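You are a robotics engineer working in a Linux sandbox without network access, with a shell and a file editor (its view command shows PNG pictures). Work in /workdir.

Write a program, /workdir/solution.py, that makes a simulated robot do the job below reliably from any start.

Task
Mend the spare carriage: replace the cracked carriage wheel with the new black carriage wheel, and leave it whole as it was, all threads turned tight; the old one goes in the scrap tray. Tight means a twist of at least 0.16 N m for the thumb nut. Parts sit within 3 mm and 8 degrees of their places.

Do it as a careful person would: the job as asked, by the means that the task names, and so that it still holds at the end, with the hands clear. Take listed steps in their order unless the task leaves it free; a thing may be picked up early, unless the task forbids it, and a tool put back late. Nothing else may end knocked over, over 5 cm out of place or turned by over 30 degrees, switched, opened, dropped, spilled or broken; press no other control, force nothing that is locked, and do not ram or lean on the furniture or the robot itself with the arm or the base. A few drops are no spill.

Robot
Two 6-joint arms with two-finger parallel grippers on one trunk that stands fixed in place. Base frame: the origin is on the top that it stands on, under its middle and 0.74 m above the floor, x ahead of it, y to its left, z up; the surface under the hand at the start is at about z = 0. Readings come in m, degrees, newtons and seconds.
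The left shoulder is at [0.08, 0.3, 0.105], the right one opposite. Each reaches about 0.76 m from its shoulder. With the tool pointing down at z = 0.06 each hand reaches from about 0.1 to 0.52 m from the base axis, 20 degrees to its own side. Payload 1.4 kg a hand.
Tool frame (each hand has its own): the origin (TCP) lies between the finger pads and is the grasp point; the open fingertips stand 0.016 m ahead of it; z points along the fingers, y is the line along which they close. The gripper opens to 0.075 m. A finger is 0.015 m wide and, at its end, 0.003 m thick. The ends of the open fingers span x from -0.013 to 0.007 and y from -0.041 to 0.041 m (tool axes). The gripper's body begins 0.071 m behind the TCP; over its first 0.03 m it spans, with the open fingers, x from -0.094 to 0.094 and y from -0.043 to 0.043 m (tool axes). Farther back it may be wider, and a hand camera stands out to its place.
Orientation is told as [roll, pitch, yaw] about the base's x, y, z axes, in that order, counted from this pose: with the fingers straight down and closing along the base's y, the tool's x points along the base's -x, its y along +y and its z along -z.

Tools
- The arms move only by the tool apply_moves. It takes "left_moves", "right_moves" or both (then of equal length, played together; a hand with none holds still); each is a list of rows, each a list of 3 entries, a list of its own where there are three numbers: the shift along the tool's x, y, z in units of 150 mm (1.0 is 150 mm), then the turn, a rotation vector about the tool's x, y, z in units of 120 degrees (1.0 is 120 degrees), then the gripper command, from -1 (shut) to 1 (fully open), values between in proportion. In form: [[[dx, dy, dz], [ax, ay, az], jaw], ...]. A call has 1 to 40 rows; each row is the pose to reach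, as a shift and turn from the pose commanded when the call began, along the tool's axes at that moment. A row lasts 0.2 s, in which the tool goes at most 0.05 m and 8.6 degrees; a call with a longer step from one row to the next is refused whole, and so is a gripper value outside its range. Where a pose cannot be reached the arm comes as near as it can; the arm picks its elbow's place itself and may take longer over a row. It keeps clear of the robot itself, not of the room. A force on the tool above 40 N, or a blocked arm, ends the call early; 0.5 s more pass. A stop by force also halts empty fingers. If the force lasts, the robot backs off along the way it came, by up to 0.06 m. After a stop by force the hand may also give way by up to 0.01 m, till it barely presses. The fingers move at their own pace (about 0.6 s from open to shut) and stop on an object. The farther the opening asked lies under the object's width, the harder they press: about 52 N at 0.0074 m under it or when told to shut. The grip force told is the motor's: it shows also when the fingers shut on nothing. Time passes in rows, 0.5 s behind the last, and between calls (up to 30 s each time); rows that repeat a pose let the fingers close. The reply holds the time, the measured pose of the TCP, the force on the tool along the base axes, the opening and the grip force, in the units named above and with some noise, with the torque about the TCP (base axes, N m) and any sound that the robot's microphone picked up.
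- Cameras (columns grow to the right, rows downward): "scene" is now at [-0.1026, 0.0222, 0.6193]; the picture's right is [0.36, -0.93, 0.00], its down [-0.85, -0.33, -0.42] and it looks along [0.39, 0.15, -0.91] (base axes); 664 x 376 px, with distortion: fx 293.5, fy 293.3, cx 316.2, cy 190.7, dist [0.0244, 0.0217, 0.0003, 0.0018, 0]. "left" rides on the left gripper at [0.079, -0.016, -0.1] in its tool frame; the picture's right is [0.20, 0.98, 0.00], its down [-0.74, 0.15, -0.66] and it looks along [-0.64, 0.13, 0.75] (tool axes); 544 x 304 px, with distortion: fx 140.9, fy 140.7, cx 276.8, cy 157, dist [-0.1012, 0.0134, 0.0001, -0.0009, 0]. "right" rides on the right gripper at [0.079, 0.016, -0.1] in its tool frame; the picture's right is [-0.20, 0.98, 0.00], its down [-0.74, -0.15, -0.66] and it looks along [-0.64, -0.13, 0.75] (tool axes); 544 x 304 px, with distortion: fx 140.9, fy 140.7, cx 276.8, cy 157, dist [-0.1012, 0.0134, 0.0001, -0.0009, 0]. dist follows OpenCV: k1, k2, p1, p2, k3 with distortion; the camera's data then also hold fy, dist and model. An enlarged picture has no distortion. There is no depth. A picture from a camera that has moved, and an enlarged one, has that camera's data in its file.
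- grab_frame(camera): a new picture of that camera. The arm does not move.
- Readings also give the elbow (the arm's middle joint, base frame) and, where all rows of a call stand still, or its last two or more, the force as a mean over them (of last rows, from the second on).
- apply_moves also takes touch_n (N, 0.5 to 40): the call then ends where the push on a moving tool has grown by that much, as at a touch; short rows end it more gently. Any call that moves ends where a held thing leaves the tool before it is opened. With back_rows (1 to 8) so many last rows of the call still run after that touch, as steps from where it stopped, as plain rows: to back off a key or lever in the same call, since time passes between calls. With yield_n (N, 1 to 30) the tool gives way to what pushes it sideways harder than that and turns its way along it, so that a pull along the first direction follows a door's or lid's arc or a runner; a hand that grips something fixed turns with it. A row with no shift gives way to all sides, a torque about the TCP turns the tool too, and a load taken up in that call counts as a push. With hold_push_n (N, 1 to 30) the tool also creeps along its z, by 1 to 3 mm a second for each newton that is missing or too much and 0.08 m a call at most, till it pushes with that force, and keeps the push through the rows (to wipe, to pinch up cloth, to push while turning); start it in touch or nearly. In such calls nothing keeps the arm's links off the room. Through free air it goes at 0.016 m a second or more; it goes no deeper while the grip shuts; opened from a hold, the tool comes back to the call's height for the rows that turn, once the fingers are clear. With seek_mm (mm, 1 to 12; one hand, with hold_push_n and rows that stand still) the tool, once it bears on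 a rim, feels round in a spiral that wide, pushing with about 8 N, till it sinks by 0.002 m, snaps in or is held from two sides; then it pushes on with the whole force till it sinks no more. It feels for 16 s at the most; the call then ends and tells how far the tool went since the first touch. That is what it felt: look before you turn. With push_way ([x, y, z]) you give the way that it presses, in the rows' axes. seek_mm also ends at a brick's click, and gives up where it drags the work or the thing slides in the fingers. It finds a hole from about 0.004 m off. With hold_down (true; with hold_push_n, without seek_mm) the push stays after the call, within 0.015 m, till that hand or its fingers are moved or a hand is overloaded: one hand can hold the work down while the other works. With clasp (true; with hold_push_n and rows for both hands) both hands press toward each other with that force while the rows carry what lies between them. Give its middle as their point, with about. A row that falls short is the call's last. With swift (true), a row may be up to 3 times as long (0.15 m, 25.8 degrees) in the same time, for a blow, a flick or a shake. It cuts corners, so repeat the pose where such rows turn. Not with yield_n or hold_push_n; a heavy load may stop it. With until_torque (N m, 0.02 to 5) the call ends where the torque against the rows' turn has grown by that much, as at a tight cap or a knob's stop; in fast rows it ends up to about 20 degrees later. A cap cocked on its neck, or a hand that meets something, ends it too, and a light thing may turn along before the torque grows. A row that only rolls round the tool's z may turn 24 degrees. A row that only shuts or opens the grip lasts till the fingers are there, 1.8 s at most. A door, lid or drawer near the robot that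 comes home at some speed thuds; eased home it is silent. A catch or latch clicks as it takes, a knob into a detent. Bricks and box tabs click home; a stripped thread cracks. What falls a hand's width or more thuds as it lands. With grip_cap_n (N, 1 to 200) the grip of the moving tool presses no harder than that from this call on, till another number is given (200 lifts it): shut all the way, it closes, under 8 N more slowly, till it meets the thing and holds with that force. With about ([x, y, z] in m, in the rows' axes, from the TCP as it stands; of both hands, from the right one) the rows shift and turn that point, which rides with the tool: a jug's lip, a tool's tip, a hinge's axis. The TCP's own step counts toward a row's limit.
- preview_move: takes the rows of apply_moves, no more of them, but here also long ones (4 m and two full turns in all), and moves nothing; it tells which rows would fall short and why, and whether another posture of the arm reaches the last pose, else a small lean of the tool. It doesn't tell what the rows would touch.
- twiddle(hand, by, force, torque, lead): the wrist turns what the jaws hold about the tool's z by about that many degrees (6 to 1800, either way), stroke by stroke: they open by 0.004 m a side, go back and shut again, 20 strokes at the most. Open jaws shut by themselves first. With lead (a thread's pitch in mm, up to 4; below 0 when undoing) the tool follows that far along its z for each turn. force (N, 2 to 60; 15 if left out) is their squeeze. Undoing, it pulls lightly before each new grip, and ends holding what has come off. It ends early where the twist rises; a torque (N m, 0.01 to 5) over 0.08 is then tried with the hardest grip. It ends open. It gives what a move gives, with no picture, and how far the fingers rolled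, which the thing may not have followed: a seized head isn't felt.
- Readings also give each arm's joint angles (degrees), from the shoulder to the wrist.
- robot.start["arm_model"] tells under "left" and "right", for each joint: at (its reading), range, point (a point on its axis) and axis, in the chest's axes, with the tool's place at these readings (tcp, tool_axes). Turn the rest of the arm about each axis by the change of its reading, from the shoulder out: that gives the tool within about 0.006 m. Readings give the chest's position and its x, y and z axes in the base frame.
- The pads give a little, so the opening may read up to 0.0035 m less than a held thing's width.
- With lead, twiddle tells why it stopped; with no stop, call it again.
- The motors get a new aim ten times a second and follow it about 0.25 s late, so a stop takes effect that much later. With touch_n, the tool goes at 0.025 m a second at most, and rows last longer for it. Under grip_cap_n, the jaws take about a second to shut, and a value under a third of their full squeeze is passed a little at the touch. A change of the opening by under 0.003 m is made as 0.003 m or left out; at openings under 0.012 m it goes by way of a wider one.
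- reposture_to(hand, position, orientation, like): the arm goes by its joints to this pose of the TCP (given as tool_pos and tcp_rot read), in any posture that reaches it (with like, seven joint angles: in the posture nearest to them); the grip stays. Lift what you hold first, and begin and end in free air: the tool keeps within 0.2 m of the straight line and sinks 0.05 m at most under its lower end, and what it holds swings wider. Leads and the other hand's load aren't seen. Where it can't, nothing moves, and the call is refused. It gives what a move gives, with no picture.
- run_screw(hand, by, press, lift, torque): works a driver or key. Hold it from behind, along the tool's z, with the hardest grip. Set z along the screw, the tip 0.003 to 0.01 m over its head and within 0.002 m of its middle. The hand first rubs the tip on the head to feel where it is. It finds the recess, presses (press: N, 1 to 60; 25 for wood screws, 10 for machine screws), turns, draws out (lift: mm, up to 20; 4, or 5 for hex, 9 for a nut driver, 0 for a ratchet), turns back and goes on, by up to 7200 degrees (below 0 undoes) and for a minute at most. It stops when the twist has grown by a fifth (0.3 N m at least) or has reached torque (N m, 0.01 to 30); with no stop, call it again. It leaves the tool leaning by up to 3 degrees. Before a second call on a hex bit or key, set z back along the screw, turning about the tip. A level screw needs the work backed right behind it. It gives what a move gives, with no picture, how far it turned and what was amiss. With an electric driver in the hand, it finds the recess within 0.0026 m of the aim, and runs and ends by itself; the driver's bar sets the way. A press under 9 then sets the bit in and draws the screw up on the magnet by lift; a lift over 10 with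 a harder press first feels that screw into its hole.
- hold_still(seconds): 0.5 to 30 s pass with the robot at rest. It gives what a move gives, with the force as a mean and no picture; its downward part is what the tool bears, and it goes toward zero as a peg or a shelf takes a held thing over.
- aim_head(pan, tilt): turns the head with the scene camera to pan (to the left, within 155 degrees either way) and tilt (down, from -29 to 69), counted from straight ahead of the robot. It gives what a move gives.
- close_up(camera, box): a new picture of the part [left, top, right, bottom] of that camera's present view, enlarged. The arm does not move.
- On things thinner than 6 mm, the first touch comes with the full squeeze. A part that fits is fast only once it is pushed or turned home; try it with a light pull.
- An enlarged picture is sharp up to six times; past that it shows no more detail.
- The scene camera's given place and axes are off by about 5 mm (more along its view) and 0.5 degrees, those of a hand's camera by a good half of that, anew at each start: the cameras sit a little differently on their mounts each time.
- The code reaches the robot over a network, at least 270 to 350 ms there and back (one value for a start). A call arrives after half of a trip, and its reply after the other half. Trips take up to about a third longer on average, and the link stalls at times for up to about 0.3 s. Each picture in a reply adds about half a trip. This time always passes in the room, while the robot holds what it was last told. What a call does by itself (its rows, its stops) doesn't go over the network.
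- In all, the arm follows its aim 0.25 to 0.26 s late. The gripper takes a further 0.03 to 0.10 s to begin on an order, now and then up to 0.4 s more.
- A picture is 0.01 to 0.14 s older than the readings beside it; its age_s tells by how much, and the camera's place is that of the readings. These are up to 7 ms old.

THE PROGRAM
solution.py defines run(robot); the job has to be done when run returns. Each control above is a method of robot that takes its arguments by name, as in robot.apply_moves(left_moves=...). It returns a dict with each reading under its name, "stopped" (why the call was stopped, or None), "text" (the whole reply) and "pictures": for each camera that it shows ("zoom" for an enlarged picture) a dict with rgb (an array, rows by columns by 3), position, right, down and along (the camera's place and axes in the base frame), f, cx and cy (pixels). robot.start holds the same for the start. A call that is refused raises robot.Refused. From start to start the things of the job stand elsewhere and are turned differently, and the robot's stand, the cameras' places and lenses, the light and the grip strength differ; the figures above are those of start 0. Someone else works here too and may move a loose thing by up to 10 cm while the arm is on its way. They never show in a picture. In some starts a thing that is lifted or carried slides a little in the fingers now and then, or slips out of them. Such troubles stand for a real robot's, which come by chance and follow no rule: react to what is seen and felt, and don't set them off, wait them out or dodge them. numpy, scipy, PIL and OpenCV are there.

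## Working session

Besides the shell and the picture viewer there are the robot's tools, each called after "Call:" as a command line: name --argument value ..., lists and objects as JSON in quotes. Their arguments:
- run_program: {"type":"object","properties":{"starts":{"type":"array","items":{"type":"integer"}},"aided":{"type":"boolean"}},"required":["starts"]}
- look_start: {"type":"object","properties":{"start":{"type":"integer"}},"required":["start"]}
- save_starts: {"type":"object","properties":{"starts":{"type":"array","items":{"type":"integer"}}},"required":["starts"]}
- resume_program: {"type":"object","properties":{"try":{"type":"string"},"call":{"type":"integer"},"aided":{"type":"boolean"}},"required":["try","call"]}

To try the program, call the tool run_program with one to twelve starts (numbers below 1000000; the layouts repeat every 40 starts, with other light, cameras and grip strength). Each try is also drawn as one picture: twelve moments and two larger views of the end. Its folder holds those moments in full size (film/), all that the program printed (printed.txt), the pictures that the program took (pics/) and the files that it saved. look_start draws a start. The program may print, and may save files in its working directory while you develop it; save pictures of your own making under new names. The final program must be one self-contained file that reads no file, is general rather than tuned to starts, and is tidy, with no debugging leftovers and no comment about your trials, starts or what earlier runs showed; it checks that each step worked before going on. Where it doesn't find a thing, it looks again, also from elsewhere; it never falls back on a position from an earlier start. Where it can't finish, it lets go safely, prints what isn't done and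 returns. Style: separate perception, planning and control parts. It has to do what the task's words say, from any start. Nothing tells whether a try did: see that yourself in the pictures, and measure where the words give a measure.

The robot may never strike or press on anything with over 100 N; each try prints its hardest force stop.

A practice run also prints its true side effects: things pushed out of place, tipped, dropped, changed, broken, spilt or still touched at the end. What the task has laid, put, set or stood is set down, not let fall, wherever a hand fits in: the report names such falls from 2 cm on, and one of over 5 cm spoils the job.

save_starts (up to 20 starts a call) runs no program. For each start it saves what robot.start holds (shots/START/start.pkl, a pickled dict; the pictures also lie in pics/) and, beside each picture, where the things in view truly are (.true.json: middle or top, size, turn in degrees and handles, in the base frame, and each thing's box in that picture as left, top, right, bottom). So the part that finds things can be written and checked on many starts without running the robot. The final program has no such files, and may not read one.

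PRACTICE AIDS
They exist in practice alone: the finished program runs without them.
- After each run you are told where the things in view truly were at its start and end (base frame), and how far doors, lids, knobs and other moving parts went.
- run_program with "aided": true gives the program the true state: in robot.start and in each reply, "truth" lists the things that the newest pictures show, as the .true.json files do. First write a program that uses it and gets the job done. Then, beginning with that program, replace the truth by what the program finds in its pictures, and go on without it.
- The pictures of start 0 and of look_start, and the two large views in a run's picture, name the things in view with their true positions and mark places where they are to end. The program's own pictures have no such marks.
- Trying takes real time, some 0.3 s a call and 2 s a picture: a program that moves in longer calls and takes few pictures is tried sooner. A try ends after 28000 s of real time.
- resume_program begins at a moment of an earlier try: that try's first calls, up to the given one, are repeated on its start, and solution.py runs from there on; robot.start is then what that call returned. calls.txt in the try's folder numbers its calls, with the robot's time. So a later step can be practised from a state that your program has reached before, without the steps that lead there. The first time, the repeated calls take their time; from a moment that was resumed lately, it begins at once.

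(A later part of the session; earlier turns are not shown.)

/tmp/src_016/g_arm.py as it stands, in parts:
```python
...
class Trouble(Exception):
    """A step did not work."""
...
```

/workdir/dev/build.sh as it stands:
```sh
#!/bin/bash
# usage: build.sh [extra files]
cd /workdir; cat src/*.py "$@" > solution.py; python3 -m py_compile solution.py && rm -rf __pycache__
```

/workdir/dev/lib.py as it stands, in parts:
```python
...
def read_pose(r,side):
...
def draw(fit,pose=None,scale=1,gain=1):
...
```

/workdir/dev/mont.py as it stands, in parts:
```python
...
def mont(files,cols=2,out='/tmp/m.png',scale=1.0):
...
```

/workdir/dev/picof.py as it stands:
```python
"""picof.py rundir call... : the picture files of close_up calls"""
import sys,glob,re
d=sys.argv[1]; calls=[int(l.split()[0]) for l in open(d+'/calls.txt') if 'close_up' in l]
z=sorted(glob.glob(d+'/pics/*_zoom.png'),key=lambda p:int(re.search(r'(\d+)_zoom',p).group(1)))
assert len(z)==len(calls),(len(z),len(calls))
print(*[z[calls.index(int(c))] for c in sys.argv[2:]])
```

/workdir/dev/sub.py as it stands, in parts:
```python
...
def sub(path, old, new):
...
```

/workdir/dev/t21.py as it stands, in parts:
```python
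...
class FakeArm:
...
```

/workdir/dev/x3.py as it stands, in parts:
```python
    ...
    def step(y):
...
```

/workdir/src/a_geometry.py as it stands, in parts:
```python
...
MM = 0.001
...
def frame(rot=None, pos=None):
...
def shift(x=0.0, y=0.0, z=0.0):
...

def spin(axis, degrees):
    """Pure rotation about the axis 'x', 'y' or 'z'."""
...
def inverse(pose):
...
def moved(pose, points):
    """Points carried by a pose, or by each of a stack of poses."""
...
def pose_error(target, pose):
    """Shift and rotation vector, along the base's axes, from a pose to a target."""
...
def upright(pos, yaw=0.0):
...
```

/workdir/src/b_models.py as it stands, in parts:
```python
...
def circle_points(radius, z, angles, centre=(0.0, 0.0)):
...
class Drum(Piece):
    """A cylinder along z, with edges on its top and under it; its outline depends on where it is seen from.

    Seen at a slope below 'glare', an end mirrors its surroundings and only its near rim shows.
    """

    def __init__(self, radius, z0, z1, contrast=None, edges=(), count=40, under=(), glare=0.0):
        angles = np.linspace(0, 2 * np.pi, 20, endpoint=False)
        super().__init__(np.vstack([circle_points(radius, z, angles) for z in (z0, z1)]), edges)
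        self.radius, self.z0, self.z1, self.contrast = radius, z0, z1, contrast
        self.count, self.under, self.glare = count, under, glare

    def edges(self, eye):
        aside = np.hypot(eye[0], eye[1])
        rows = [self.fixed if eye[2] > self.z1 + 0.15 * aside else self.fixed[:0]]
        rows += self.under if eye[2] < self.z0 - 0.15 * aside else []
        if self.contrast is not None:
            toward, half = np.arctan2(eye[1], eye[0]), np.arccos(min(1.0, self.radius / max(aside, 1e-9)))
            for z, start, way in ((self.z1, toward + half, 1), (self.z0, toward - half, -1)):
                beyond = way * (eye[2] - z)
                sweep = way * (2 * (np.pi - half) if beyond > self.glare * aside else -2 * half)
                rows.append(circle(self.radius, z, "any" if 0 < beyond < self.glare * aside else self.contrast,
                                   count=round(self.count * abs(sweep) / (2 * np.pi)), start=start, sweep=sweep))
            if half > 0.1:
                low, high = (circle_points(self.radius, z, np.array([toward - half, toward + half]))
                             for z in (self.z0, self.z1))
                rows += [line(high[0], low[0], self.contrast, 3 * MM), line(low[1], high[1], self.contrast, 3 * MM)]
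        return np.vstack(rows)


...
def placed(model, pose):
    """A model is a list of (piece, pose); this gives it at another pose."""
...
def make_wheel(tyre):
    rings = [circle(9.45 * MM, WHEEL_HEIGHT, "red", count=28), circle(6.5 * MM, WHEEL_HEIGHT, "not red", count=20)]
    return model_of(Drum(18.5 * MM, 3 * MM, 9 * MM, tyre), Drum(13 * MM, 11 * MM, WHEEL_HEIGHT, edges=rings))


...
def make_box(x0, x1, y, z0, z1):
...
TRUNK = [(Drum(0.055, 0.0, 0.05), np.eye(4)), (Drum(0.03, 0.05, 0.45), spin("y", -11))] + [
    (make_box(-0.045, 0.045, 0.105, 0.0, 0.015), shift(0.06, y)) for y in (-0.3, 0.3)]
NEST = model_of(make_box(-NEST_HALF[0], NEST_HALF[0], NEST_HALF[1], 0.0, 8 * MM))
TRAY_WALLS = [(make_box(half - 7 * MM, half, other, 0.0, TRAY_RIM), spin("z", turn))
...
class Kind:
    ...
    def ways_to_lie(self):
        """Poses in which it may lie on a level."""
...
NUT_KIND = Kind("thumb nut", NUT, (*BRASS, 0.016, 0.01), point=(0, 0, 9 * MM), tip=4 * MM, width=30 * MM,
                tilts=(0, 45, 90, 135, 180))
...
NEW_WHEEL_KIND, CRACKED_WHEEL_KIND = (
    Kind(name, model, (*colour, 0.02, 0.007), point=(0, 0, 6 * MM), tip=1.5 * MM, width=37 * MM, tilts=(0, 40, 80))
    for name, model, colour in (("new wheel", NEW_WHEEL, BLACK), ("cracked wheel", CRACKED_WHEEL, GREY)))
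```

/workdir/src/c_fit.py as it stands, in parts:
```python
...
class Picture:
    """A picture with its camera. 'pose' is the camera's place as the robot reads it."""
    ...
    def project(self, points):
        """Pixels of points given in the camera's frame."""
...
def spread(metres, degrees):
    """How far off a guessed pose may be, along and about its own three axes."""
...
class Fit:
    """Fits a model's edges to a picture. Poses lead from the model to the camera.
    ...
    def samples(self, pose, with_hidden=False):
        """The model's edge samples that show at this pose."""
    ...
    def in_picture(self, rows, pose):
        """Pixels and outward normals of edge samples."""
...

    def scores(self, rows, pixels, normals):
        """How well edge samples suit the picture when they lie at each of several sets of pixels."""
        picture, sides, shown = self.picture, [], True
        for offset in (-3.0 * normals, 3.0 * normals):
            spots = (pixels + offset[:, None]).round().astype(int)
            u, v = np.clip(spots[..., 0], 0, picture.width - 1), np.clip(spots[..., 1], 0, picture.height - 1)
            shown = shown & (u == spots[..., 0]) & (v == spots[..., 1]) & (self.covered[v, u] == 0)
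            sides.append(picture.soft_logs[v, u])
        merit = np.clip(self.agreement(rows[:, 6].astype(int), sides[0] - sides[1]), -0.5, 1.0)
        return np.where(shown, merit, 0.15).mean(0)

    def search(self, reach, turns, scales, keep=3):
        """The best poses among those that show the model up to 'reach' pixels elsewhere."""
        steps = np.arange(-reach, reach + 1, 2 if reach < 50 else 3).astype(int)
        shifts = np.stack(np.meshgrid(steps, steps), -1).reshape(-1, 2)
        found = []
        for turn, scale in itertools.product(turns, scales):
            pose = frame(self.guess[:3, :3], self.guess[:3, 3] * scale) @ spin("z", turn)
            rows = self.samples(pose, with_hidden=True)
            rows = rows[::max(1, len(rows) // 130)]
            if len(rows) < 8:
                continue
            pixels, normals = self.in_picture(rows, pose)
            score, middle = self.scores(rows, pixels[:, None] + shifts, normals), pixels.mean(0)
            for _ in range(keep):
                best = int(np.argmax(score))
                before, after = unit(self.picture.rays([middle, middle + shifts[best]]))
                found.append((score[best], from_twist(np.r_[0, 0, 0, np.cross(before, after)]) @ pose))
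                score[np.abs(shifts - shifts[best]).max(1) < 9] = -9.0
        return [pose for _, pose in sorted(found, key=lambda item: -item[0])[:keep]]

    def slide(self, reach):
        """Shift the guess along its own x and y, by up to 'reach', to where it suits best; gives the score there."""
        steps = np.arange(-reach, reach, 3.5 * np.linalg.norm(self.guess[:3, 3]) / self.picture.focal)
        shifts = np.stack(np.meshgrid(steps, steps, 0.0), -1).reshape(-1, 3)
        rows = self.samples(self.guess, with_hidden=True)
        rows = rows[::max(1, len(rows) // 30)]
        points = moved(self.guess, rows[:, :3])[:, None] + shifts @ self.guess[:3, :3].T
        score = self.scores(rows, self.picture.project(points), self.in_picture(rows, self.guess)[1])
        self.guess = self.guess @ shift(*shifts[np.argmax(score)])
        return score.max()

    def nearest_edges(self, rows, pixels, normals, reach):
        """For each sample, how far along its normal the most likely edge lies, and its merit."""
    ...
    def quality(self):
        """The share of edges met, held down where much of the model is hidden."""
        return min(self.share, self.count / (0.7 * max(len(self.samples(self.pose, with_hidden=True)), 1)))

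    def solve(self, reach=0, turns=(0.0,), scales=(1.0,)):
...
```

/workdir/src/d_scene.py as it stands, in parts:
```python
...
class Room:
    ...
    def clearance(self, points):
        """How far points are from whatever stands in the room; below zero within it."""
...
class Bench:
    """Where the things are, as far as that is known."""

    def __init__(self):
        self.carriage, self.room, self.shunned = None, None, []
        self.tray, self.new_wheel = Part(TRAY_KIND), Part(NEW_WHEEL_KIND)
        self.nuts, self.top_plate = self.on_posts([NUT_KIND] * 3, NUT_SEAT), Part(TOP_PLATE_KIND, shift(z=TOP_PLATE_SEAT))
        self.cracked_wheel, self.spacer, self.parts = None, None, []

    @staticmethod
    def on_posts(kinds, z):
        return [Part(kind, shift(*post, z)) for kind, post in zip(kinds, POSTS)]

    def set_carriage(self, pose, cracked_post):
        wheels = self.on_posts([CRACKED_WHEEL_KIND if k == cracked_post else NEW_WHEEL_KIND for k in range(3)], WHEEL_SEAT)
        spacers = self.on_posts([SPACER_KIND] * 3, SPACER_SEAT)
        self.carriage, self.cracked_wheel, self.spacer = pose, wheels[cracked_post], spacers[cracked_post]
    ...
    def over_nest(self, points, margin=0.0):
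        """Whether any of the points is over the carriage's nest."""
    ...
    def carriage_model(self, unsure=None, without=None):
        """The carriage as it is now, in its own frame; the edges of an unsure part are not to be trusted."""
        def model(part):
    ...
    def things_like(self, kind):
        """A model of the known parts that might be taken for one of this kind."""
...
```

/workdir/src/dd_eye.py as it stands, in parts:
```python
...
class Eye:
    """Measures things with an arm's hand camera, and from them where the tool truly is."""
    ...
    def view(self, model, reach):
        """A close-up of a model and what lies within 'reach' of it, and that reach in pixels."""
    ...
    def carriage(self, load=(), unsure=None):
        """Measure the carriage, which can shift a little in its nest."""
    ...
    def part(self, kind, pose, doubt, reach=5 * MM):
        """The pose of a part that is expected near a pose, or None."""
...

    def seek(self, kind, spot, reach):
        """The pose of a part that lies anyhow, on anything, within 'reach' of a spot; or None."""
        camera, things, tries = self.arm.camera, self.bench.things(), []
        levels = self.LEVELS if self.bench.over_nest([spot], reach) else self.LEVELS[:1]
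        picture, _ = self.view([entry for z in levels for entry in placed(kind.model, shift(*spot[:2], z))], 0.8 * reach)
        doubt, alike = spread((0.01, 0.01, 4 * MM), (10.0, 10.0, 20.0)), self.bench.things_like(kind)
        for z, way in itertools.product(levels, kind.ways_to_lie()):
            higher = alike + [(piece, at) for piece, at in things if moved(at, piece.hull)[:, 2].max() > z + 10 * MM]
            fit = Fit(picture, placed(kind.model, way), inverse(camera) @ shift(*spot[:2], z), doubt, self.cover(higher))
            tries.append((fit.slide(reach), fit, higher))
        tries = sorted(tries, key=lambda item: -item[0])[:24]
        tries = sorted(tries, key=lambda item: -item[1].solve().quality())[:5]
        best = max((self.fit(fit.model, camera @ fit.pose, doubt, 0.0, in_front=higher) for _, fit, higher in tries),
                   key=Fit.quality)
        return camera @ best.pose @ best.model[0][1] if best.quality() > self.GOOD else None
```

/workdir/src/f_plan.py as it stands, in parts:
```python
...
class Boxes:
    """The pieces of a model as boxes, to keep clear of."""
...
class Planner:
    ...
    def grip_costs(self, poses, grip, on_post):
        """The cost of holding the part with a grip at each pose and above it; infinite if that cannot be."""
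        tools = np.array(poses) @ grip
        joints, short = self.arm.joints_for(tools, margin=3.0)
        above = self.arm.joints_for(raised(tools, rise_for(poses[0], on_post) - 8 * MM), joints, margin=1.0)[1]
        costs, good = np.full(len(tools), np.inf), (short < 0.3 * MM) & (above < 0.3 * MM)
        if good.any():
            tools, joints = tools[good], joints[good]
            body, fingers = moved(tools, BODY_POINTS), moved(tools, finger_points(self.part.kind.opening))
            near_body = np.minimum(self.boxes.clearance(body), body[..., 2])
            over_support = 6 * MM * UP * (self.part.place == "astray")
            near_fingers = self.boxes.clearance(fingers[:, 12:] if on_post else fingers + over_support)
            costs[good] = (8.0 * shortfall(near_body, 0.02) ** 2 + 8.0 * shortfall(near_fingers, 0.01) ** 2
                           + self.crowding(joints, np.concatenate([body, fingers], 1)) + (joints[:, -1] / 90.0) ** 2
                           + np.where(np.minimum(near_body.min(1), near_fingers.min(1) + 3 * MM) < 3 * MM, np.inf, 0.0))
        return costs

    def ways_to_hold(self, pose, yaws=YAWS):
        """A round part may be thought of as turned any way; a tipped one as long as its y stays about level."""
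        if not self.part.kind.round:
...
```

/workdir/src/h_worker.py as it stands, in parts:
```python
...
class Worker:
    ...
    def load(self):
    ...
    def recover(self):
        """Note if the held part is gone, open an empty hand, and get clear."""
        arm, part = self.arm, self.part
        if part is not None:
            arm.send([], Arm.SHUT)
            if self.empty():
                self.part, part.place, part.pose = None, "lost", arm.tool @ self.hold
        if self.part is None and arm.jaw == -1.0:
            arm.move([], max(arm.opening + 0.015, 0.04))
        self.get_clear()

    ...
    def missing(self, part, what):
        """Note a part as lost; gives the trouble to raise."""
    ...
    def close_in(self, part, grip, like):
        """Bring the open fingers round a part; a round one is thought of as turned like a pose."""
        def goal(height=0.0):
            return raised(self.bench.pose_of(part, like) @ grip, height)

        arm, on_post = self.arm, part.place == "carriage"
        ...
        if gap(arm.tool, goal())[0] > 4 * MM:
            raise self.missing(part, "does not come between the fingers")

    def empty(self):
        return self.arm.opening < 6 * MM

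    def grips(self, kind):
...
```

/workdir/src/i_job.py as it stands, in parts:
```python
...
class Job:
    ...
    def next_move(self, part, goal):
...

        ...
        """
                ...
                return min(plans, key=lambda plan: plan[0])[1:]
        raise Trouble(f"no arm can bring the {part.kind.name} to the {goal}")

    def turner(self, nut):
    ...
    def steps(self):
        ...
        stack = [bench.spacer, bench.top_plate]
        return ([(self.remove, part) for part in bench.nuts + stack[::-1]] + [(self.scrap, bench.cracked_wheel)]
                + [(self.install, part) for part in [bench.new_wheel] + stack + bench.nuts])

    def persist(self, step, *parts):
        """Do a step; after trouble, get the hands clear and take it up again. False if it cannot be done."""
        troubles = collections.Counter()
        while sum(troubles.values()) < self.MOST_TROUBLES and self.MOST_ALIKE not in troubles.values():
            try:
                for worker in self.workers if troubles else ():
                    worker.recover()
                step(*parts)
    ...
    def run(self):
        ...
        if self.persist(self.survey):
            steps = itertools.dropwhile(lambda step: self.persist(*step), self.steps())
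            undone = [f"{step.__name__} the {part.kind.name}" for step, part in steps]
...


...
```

View /tmp/m.png

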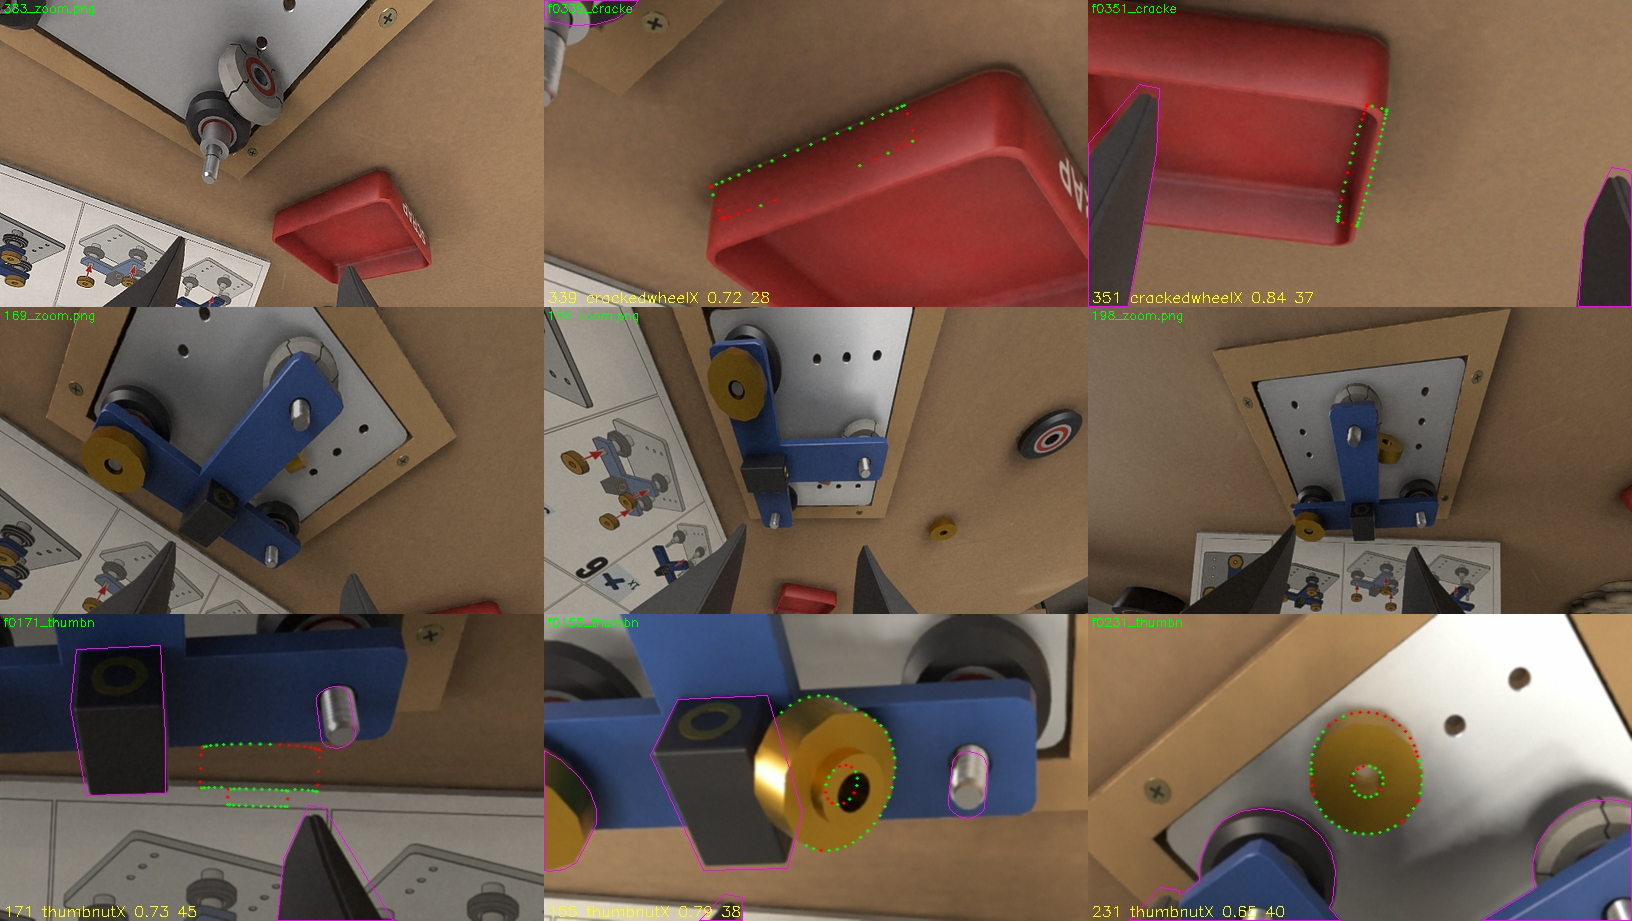

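```bash
cd /workdir && cat > /tmp/e6.py <<'EOF'
from sub import sub
f='src/c_fit.py'
sub(f, '''    def slide(self, reach):
        """Shift the guess along its own x and y, by up to 'reach', to where it suits best; gives the score there."""
        steps = np.arange(-reach, reach, 3.5 * np.linalg.norm(self.guess[:3, 3]) / self.picture.focal)
        shifts = np.stack(np.meshgrid(steps, steps, 0.0), -1).reshape(-1, 3)
''', '''    def slide(self, shifts):
        """Move the guess by the shift, along its own axes, that suits best; gives the score there."""
''')
sub(f, '''        score = self.scores(rows, self.picture.project(points), self.in_picture(rows, self.guess)[1])
''', '''        normals = self.in_picture(rows, self.guess)[1]
        merits = self.merits(rows, self.picture.project(points), normals)
        score = merits.mean(0) + self.weakest_side(merits, normals)
''')
sub(f, '''    def scores(self, rows, pixels, normals):''', '''    def merits(self, rows, pixels, normals):''')
sub(f, '''        return np.where(shown, merit, 0.15).mean(0)
''', '''        return np.where(shown, merit, 0.15)

    @staticmethod
    def weakest_side(merits, normals):
        """The mean merit of the edge samples on the side of a model where that is least."""
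        weights = np.maximum(circle_points(1.0, 0.0, np.radians(np.arange(0, 360, 45)))[:, :2] @ normals.T, 0.0) ** 4
        return ((weights @ merits + 0.5).T / (weights.sum(1) + 1.0)).min(-1)
''')
sub(f, "score, middle = self.scores(rows, pixels[:, None] + shifts, normals), pixels.mean(0)", "score, middle = self.merits(rows, pixels[:, None] + shifts, normals).mean(0), pixels.mean(0)")
sub(f, '''        """The share of edges met, held down where much of the model is hidden."""
        return min(self.share, self.count / (0.7 * max(len(self.samples(self.pose, with_hidden=True)), 1)))
''', '''        """The share of edges met, held down where one side of the model is not met or much of it is hidden."""
        if self.count < 10:
            return 0.0
        rows = self.samples(self.pose)
        pixels, normals = self.in_picture(rows, self.pose)
        met = self.nearest_edges(rows, pixels, normals, 2)[1] > 0.3
        return min(self.share, self.weakest_side(met, normals) + 0.25,
                   self.count / (0.7 * len(self.samples(self.pose, with_hidden=True))))
''')
m='src/b_models.py'
sub(m, '''    Seen at a slope below 'glare', an end mirrors its surroundings and only its near rim shows.
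''', '''    Seen at a slope below 'glare', an end mirrors its surroundings and only its near rim shows.
    Chamfers of the size 'bevel' lie beyond its ends; they show only from the side.
''')
sub(m, "under=(), glare=0.0):", "under=(), glare=0.0, bevel=0.0):")
sub(m, "self.count, self.under, self.glare = count, under, glare", "self.count, self.under, self.glare, self.bevel = count, under, glare, bevel")
sub(m, '''            for z, start, way in ((self.z1, toward + half, 1), (self.z0, toward - half, -1)):
''', '''            extra = self.bevel * max(0.0, 1.0 - abs(eye[2] - (self.z0 + self.z1) / 2) / max(aside, 1e-9))
            for z, start, way in ((self.z1 + extra, toward + half, 1), (self.z0 - extra, toward - half, -1)):
''')
sub(m, "Drum(18.5 * MM, 3 * MM, 9 * MM, tyre)", "Drum(18.5 * MM, 3 * MM, 9 * MM, tyre, bevel=3 * MM)")
sub(m, "tilts=(0, 40, 80))", "tilts=(0, 30, 60, 90))")
sub(m, '''    (make_box(-0.045, 0.045, 0.105, 0.0, 0.015), shift(0.06, y)) for y in (-0.3, 0.3)]
''', '''    entry for y in (-0.3, 0.3) for entry in ((make_box(-0.045, 0.045, 0.105, 0.0, 0.015), shift(0.06, y)),
                                             (Drum(0.055, 0.0, 0.12), shift(0.08, y)))]
''')
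s=open('src/dd_eye.py').read()
a=s.index('    def seek(')
s=s[:a]+'''    def ways_found(self, kind, spot, reach, doubt):
        """Fits of a kind in each way that it may lie, at each level, where there is something to lie on; the best first."""
        bench, camera, tries = self.bench, self.arm.camera, []
        things, alike = bench.things(), bench.things_like(kind)
        levels = self.LEVELS if bench.over_nest([spot], reach) else self.LEVELS[:1]
        picture, _ = self.view([entry for z in levels for entry in placed(kind.model, shift(*spot[:2], z))], 0.8 * reach)
        steps = np.arange(-reach, reach, 3.5 * camera[2, 3] / picture.focal)
        grid = np.stack(np.meshgrid(steps, steps, 0.0), -1).reshape(-1, 3)
        for z in levels:
            higher = alike + [(piece, at) for piece, at in things if moved(at, piece.hull)[:, 2].max() > z + 10 * MM]
            borne = Boxes(things).clearance(grid + (*spot[:2], z)) < (6 * MM if kind.round else 0.04)
            shifts, cover = grid[borne | (z == levels[0])], self.cover(higher)
            for way in kind.ways_to_lie() if len(shifts) else ():
                fit = Fit(picture, placed(kind.model, way), inverse(camera) @ shift(*spot[:2], z), doubt, cover)
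                tries.append((fit.slide(shifts), fit, higher))
        tries = sorted(tries, key=lambda item: -item[0])[:24]
        return sorted(((fit.solve(), higher) for _, fit, higher in tries), key=lambda item: -item[0].quality())

    def seek(self, kind, spot, reach):
        """The pose of a part that lies anyhow, on anything, within 'reach' of a spot; or None."""
        camera, doubt = self.arm.camera, spread((0.01, 0.01, 4 * MM), (10.0, 10.0, 20.0))
        fits = [(self.fit(fit.model, camera @ fit.pose, doubt, 0.0, in_front=higher), higher)
                for fit, higher in self.ways_found(kind, spot, reach, doubt)[:4]]
        best, higher = max(fits, key=lambda item: item[0].quality())
        if best.quality() <= self.GOOD:
            return None
        if kind is NUT_KIND:
            other_way = best.model[0][1] @ frame(pos=kind.point) @ spin("y", 180) @ inverse(frame(pos=kind.point))
            twin = Fit(best.picture, placed(kind.model, other_way), best.pose, doubt, self.cover(higher)).solve()
            best = max(best, twin, key=lambda fit: fit.count * (1.0 + fit.share))
        return camera @ best.pose @ best.model[0][1]
'''
open('src/dd_eye.py','w').write(s)
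w='src/h_worker.py'
sub(w, '''    def empty(self):
        return self.arm.opening < 6 * MM
''', '''    def has_lost(self, part):
        """Whether the shut fingers are too near each other to hold a part; they may have shut on a post."""
        return self.arm.opening < part.kind.width - 5 * MM
''')
sub(w, "            if self.empty():\n", "            if self.has_lost(part):\n")
sub(w, "        if self.empty():\n", "        if self.has_lost(self.part):\n")
sub(w, '''            raise self.missing(part, "does not come between the fingers")
''', '''            self.bench.balked.append(goal())
            raise self.missing(part, "does not come between the fingers")
''')
sub('src/d_scene.py', '''    """Where the things are, as far as that is known."""

    def __init__(self):
        self.carriage, self.room, self.shunned = None, None, []
''', '''    """Where the things are, as far as that is known.

    'shunned' is a model of places where a part could not be put, 'balked' are poses that the tool did not get to.
    """

    def __init__(self):
        self.carriage, self.room, self.shunned, self.balked = None, None, [], []
''')
sub('src/f_plan.py', '''np.inf, 0.0))
        return costs
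''', '''np.inf, 0.0))
            for balked in self.bench.balked:
                costs[good] += 6.0 * np.exp(-((pose_error(tools, balked) / spread(0.03, 35.0)) ** 2).sum(1))
        return costs
''')
j='src/i_job.py'
sub(j, '''        raise Trouble(f"no arm can bring the {part.kind.name} to the {goal}")
''', '''        if part.place == "astray":
            part.place = "lost"
        raise Trouble(f"no arm can bring the {part.kind.name} to the {goal}")
''')
sub(j, '''        return ([(self.remove, part) for part in bench.nuts + stack[::-1]] + [(self.scrap, bench.cracked_wheel)]
                + [(self.install, part) for part in [bench.new_wheel] + stack + bench.nuts])
''', '''        return ([(self.remove, part) for part in bench.nuts + stack[::-1]] + [(self.scrap, bench.cracked_wheel)]
                + [(self.install, part) for part in [bench.new_wheel] + stack + bench.nuts])

    def carry_out(self, step, part):
        """Do a step. A nut that has fallen out of reach under the top plate is fetched once that is off."""
        nuts = self.bench.nuts
        if not self.persist(step, part):
            return step == self.remove and part in nuts and part.place == "lost"
        return part is not self.bench.top_plate or step != self.remove or all(self.persist(step, nut) for nut in nuts)
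''')
sub(j, "lambda step: self.persist(*step)", "lambda step: self.carry_out(*step)")
EOF
PYTHONPATH=/workdir/dev python3 /tmp/e6.py && cat > dev/t28.py <<'EOF'
"""offline seek on pictures of run 017"""
import sys,subprocess; names=sys.argv[1:]; sys.argv=sys.argv[:1]
exec(open('t21.py').read().split('ims=[]')[0])
CASES={ # run, call, carriage, lost, off, spot, reach
 'a':('017_start11',338,(.416,.120,-45),'cracked','n0 n1 n2 top sp',(.507,.157),.06),
 'b':('017_start14',167,(.417,.192,-45),'n1','n0',(.423,.193),.1),
 'c':('017_start12',152,(.346,.191,-45),'n1','n0',(.408,.204),.06),
 'd':('017_start12',229,(.346,.191,-45),'n2','n0 n1',(.281,.162),.06),
 'e':('017_start14',140,(.417,.192,-45),'n1','n0',(.434,.207),.06),
 'f':('017_start1',227,(.310,-.12,0),'n2','n0 n1',(.274,-.209),.06),
 'g':('017_start12',81,(.346,.191,-45),'n0','',(.312,.240),.06),
}
ims=[]
for n in names:
    run,call,c,lost,off,spot,reach=CASES[n]
    p=subprocess.check_output(['python3','picof.py','../runs/'+run,str(call)],text=True).strip()
    arm=FakeArm(p); arm.opening=.075; b=Bench(); b.set_carriage(upright([*c[:2],0],c[2]),0)
    st=pickle.load(open('../shots/22/start.pkl','rb')); side='left' if c[1]>0 else 'right'; arm.mount=inverse(read_pose(st,side))@Picture(st['pictures'][side]).pose
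    P=dict(n0=b.nuts[0],n1=b.nuts[1],n2=b.nuts[2],top=b.top_plate,sp=b.spacer,cracked=b.cracked_wheel)
    for k in off.split()+[lost]: P[k].place='lost'
    f=Fit(arm.src,b.carriage_model(),inverse(arm.camera)@b.carriage,spread(.02,6)).solve(60,(-8,-4,0,4,8))
    arm.camera=b.carriage@inverse(f.pose); eye=Eye(b,arm); t=time.time(); kind=P[lost].kind
    fits=[]; ft=eye.fit
    def fit(*a,**k):
        f=ft(*a,**k); fits.append(f); Q=arm.camera@f.pose@f.model[0][1]; print('   %.2f %.2f %d'%(f.quality(),f.share,f.count),moved(Q,[0,0,.007])*1e3,Q[:3,2]); return f
    eye.fit=fit
    pose=eye.seek(kind,np.array([*spot,0]),reach); print(n,'%.2f'%f.share,None if pose is None else (moved(pose,[0,0,.007])*1e3,pose[:3,2]),'%.1fs'%(time.time()-t))
    best=max(fits,key=Fit.quality)
    if pose is not None: best=Fit(best.picture,kind.model,inverse(arm.camera)@pose,spread(.01,5))
    ims.append(draw(best))
mont(ims,3)
EOF
cd dev && python3 t28.py a b c d e f g
```

```text
   0.83 0.83 69 [457.24 155.23  23.71] [-0.65  0.76  0.02]
   0.84 0.84 69 [457.25 155.23  23.68] [-0.66  0.75  0.02]
   0.54 0.54 48 [454.32 161.47  18.46] [ 0.14 -0.61  0.78]
   0.53 0.53 47 [454.02 161.54  18.95] [ 0.14 -0.61  0.78]
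a 0.82 (array([457.25, 155.23,  23.68]), array([-0.66,  0.75,  0.02])) 2.0s
   0.39 0.39 26 [423.85 216.85  17.38] [ 0.28 -0.96  0.  ]
   0.40 0.40 19 [427.61 209.9   16.98] [0.67 0.27 0.69]
   0.41 0.47 18 [422.92 215.37  16.  ] [ 0.02 -0.61  0.79]
   0.36 0.36 25 [428.09 211.89  18.64] [-0.33 -0.57 -0.75]
b 0.96 None 3.1s
   0.73 0.73 54 [383.11 188.23  67.58] [-0.54 -0.51 -0.67]
   0.80 0.80 60 [383.22 187.75  66.78] [-0.53 -0.52 -0.67]
   0.85 0.85 41 [381.49 184.96  63.16] [0.5  0.54 0.68]
   0.49 0.66 31 [380.09 186.49  65.32] [0.31 0.54 0.78]
c 0.92 (array([383.19, 187.74,  67.07]), array([-0.53, -0.52, -0.67])) 2.2s
   0.87 0.87 54 [307.38 151.63  11.11] [-0.02  0.03  1.  ]
   0.71 0.71 44 [307.19 151.83  15.51] [-0.79 -0.03  0.61]
   0.58 0.58 36 [307.51 152.08  14.56] [-0.74 -0.09  0.67]
   0.53 0.53 33 [307.66 150.96  14.04] [-0.53  0.58  0.62]
d 0.91 (array([307.38, 151.63,  11.11]), array([-0.02,  0.03,  1.  ])) 1.9s
   0.35 0.35 22 [469.46 191.47  79.46] [-0.43  0.54 -0.73]
   0.33 0.33 21 [473.97 180.21  67.69] [-0.4   0.53 -0.75]
   0.34 0.34 28 [421.29 177.84  75.26] [ 0.63 -0.78  0.07]
   0.27 0.27 18 [425.25 203.81  66.67] [-0.68 -0.15 -0.72]
e 0.96 None 2.7s
   0.89 0.89 55 [ 312.7  -196.32   13.54] [-0.06  0.06  1.  ]
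   0.73 0.73 45 [ 312.79 -195.55   16.12] [-0.45 -0.44  0.78]
   0.90 0.90 56 [ 311.95 -196.27   14.19] [0.06 0.04 1.  ]
   0.71 0.71 44 [ 313.51 -196.25   15.19] [-0.72 -0.03  0.69]
f 0.96 (array([ 311.95, -196.27,   14.19]), array([0.06, 0.04, 1.  ])) 1.7s
   0.35 0.35 29 [297.81 225.13  65.04] [ 0.82 -0.57  0.06]
   0.23 0.23 13 [356.51 198.42  63.78] [0.67 0.23 0.71]
   0.24 0.24 17 [357.27 210.85  62.69] [ 0.64 -0.29  0.71]
   0.27 0.27 19 [359.61 209.69  65.71] [-0.75 -0.02 -0.66]
g 0.97 None 2.1s
```

View /tmp/m.png

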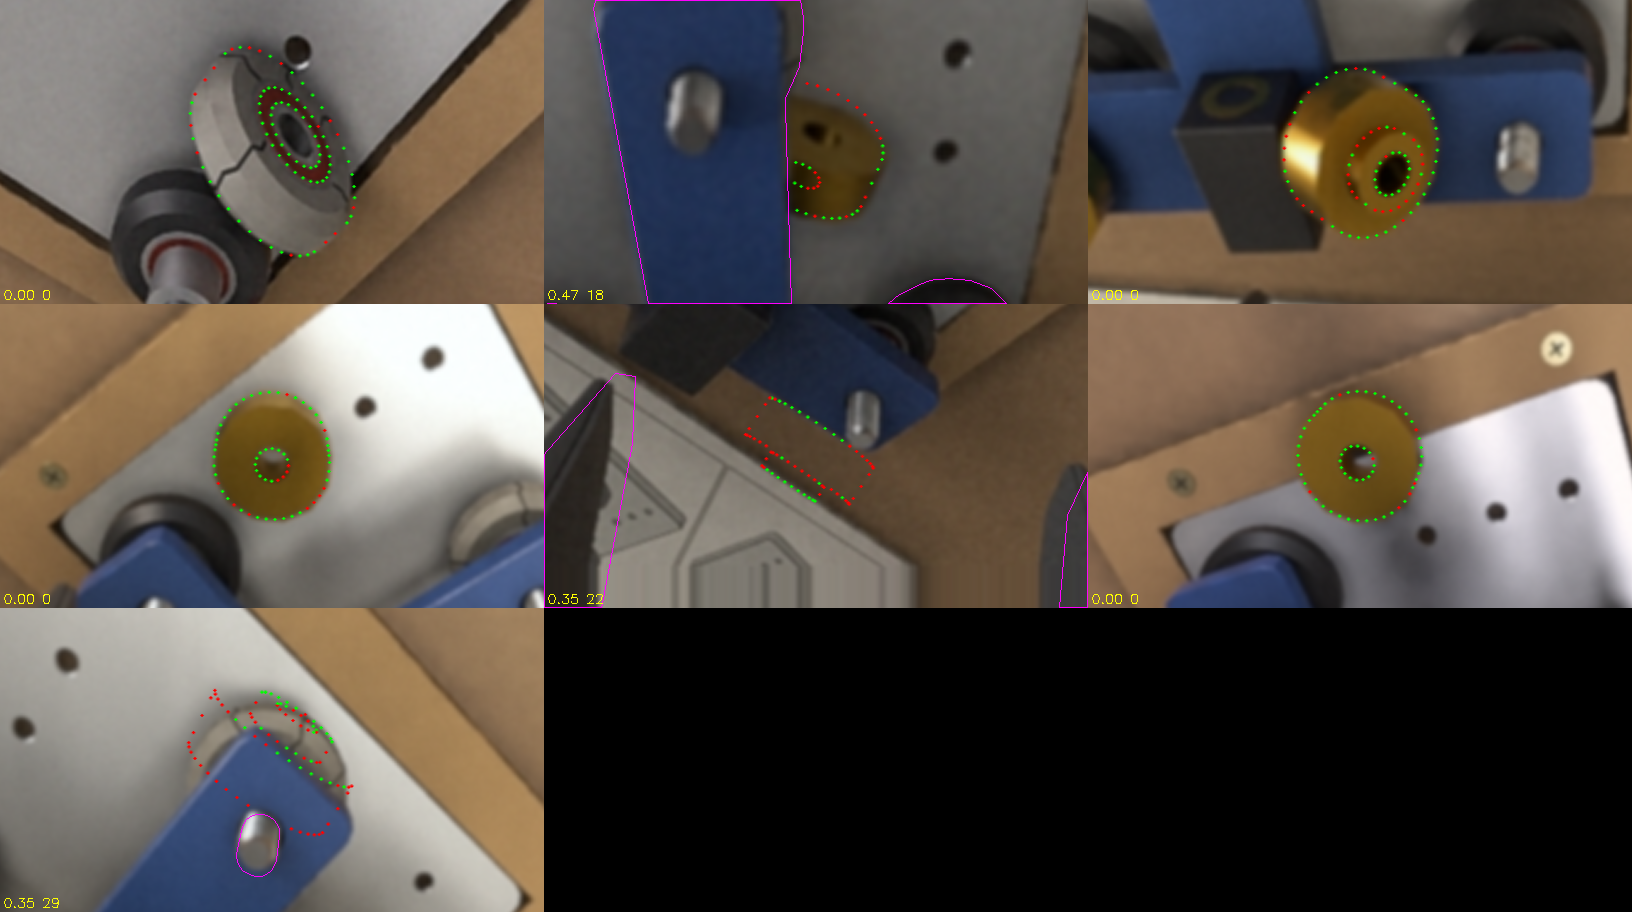

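```bash
cd /workdir/dev && python3 t6.py 1 2 23 24 27 && cd .. && dev/build.sh dev/trace.py && rm -rf /tmp/src_018 && cp -r src /tmp/src_018
```

```text
1 right 3s S0/180 0:0.5, S10/180 0:0.8, S10/180 0:1.8, 15:2.3, 0:0.9, 25:2.6|10:0.5, -10:1.0|--, 0:0.0, 15:0.8, 0:0.0, 0:0.2, 0:0.8
2 right 2s S0/180 0:0.5, S5/180 5:0.8, S5/180 5:0.8, 5:2.0, 0:1.0, ??, 0:0.0|35:4.6, 0:0.0, 5:0.1, 0:0.0, 5:0.2, 5:0.1
23 left 3s S0/180 5:0.6, S10/180 -10:1.9, S10/180 20:2.0, 20:3.7, 0:0.7, 0:0.1|--, 15:0.9|-20:3.0, 0:0.0, 20:1.3, 0:0.0, -10:1.0, 20:1.2
24 left 3s S0/180 0:0.5, S10/180 5:0.9, S5/180 10:1.1, 10:2.2, 0:0.9, 10:0.6|--, -10:1.9|40:9.3, 0:0.0, 10:0.4, 0:0.0, 5:0.2, 10:0.3
27 left 2s S5/180 0:0.5, S5/180 10:1.2, S5/180 0:1.4, --, 0:1.0, 15:0.7|--, 0:0.4|--, 0:0.0, ??, 0:0.0, 0:0.1, 0:0.1
```

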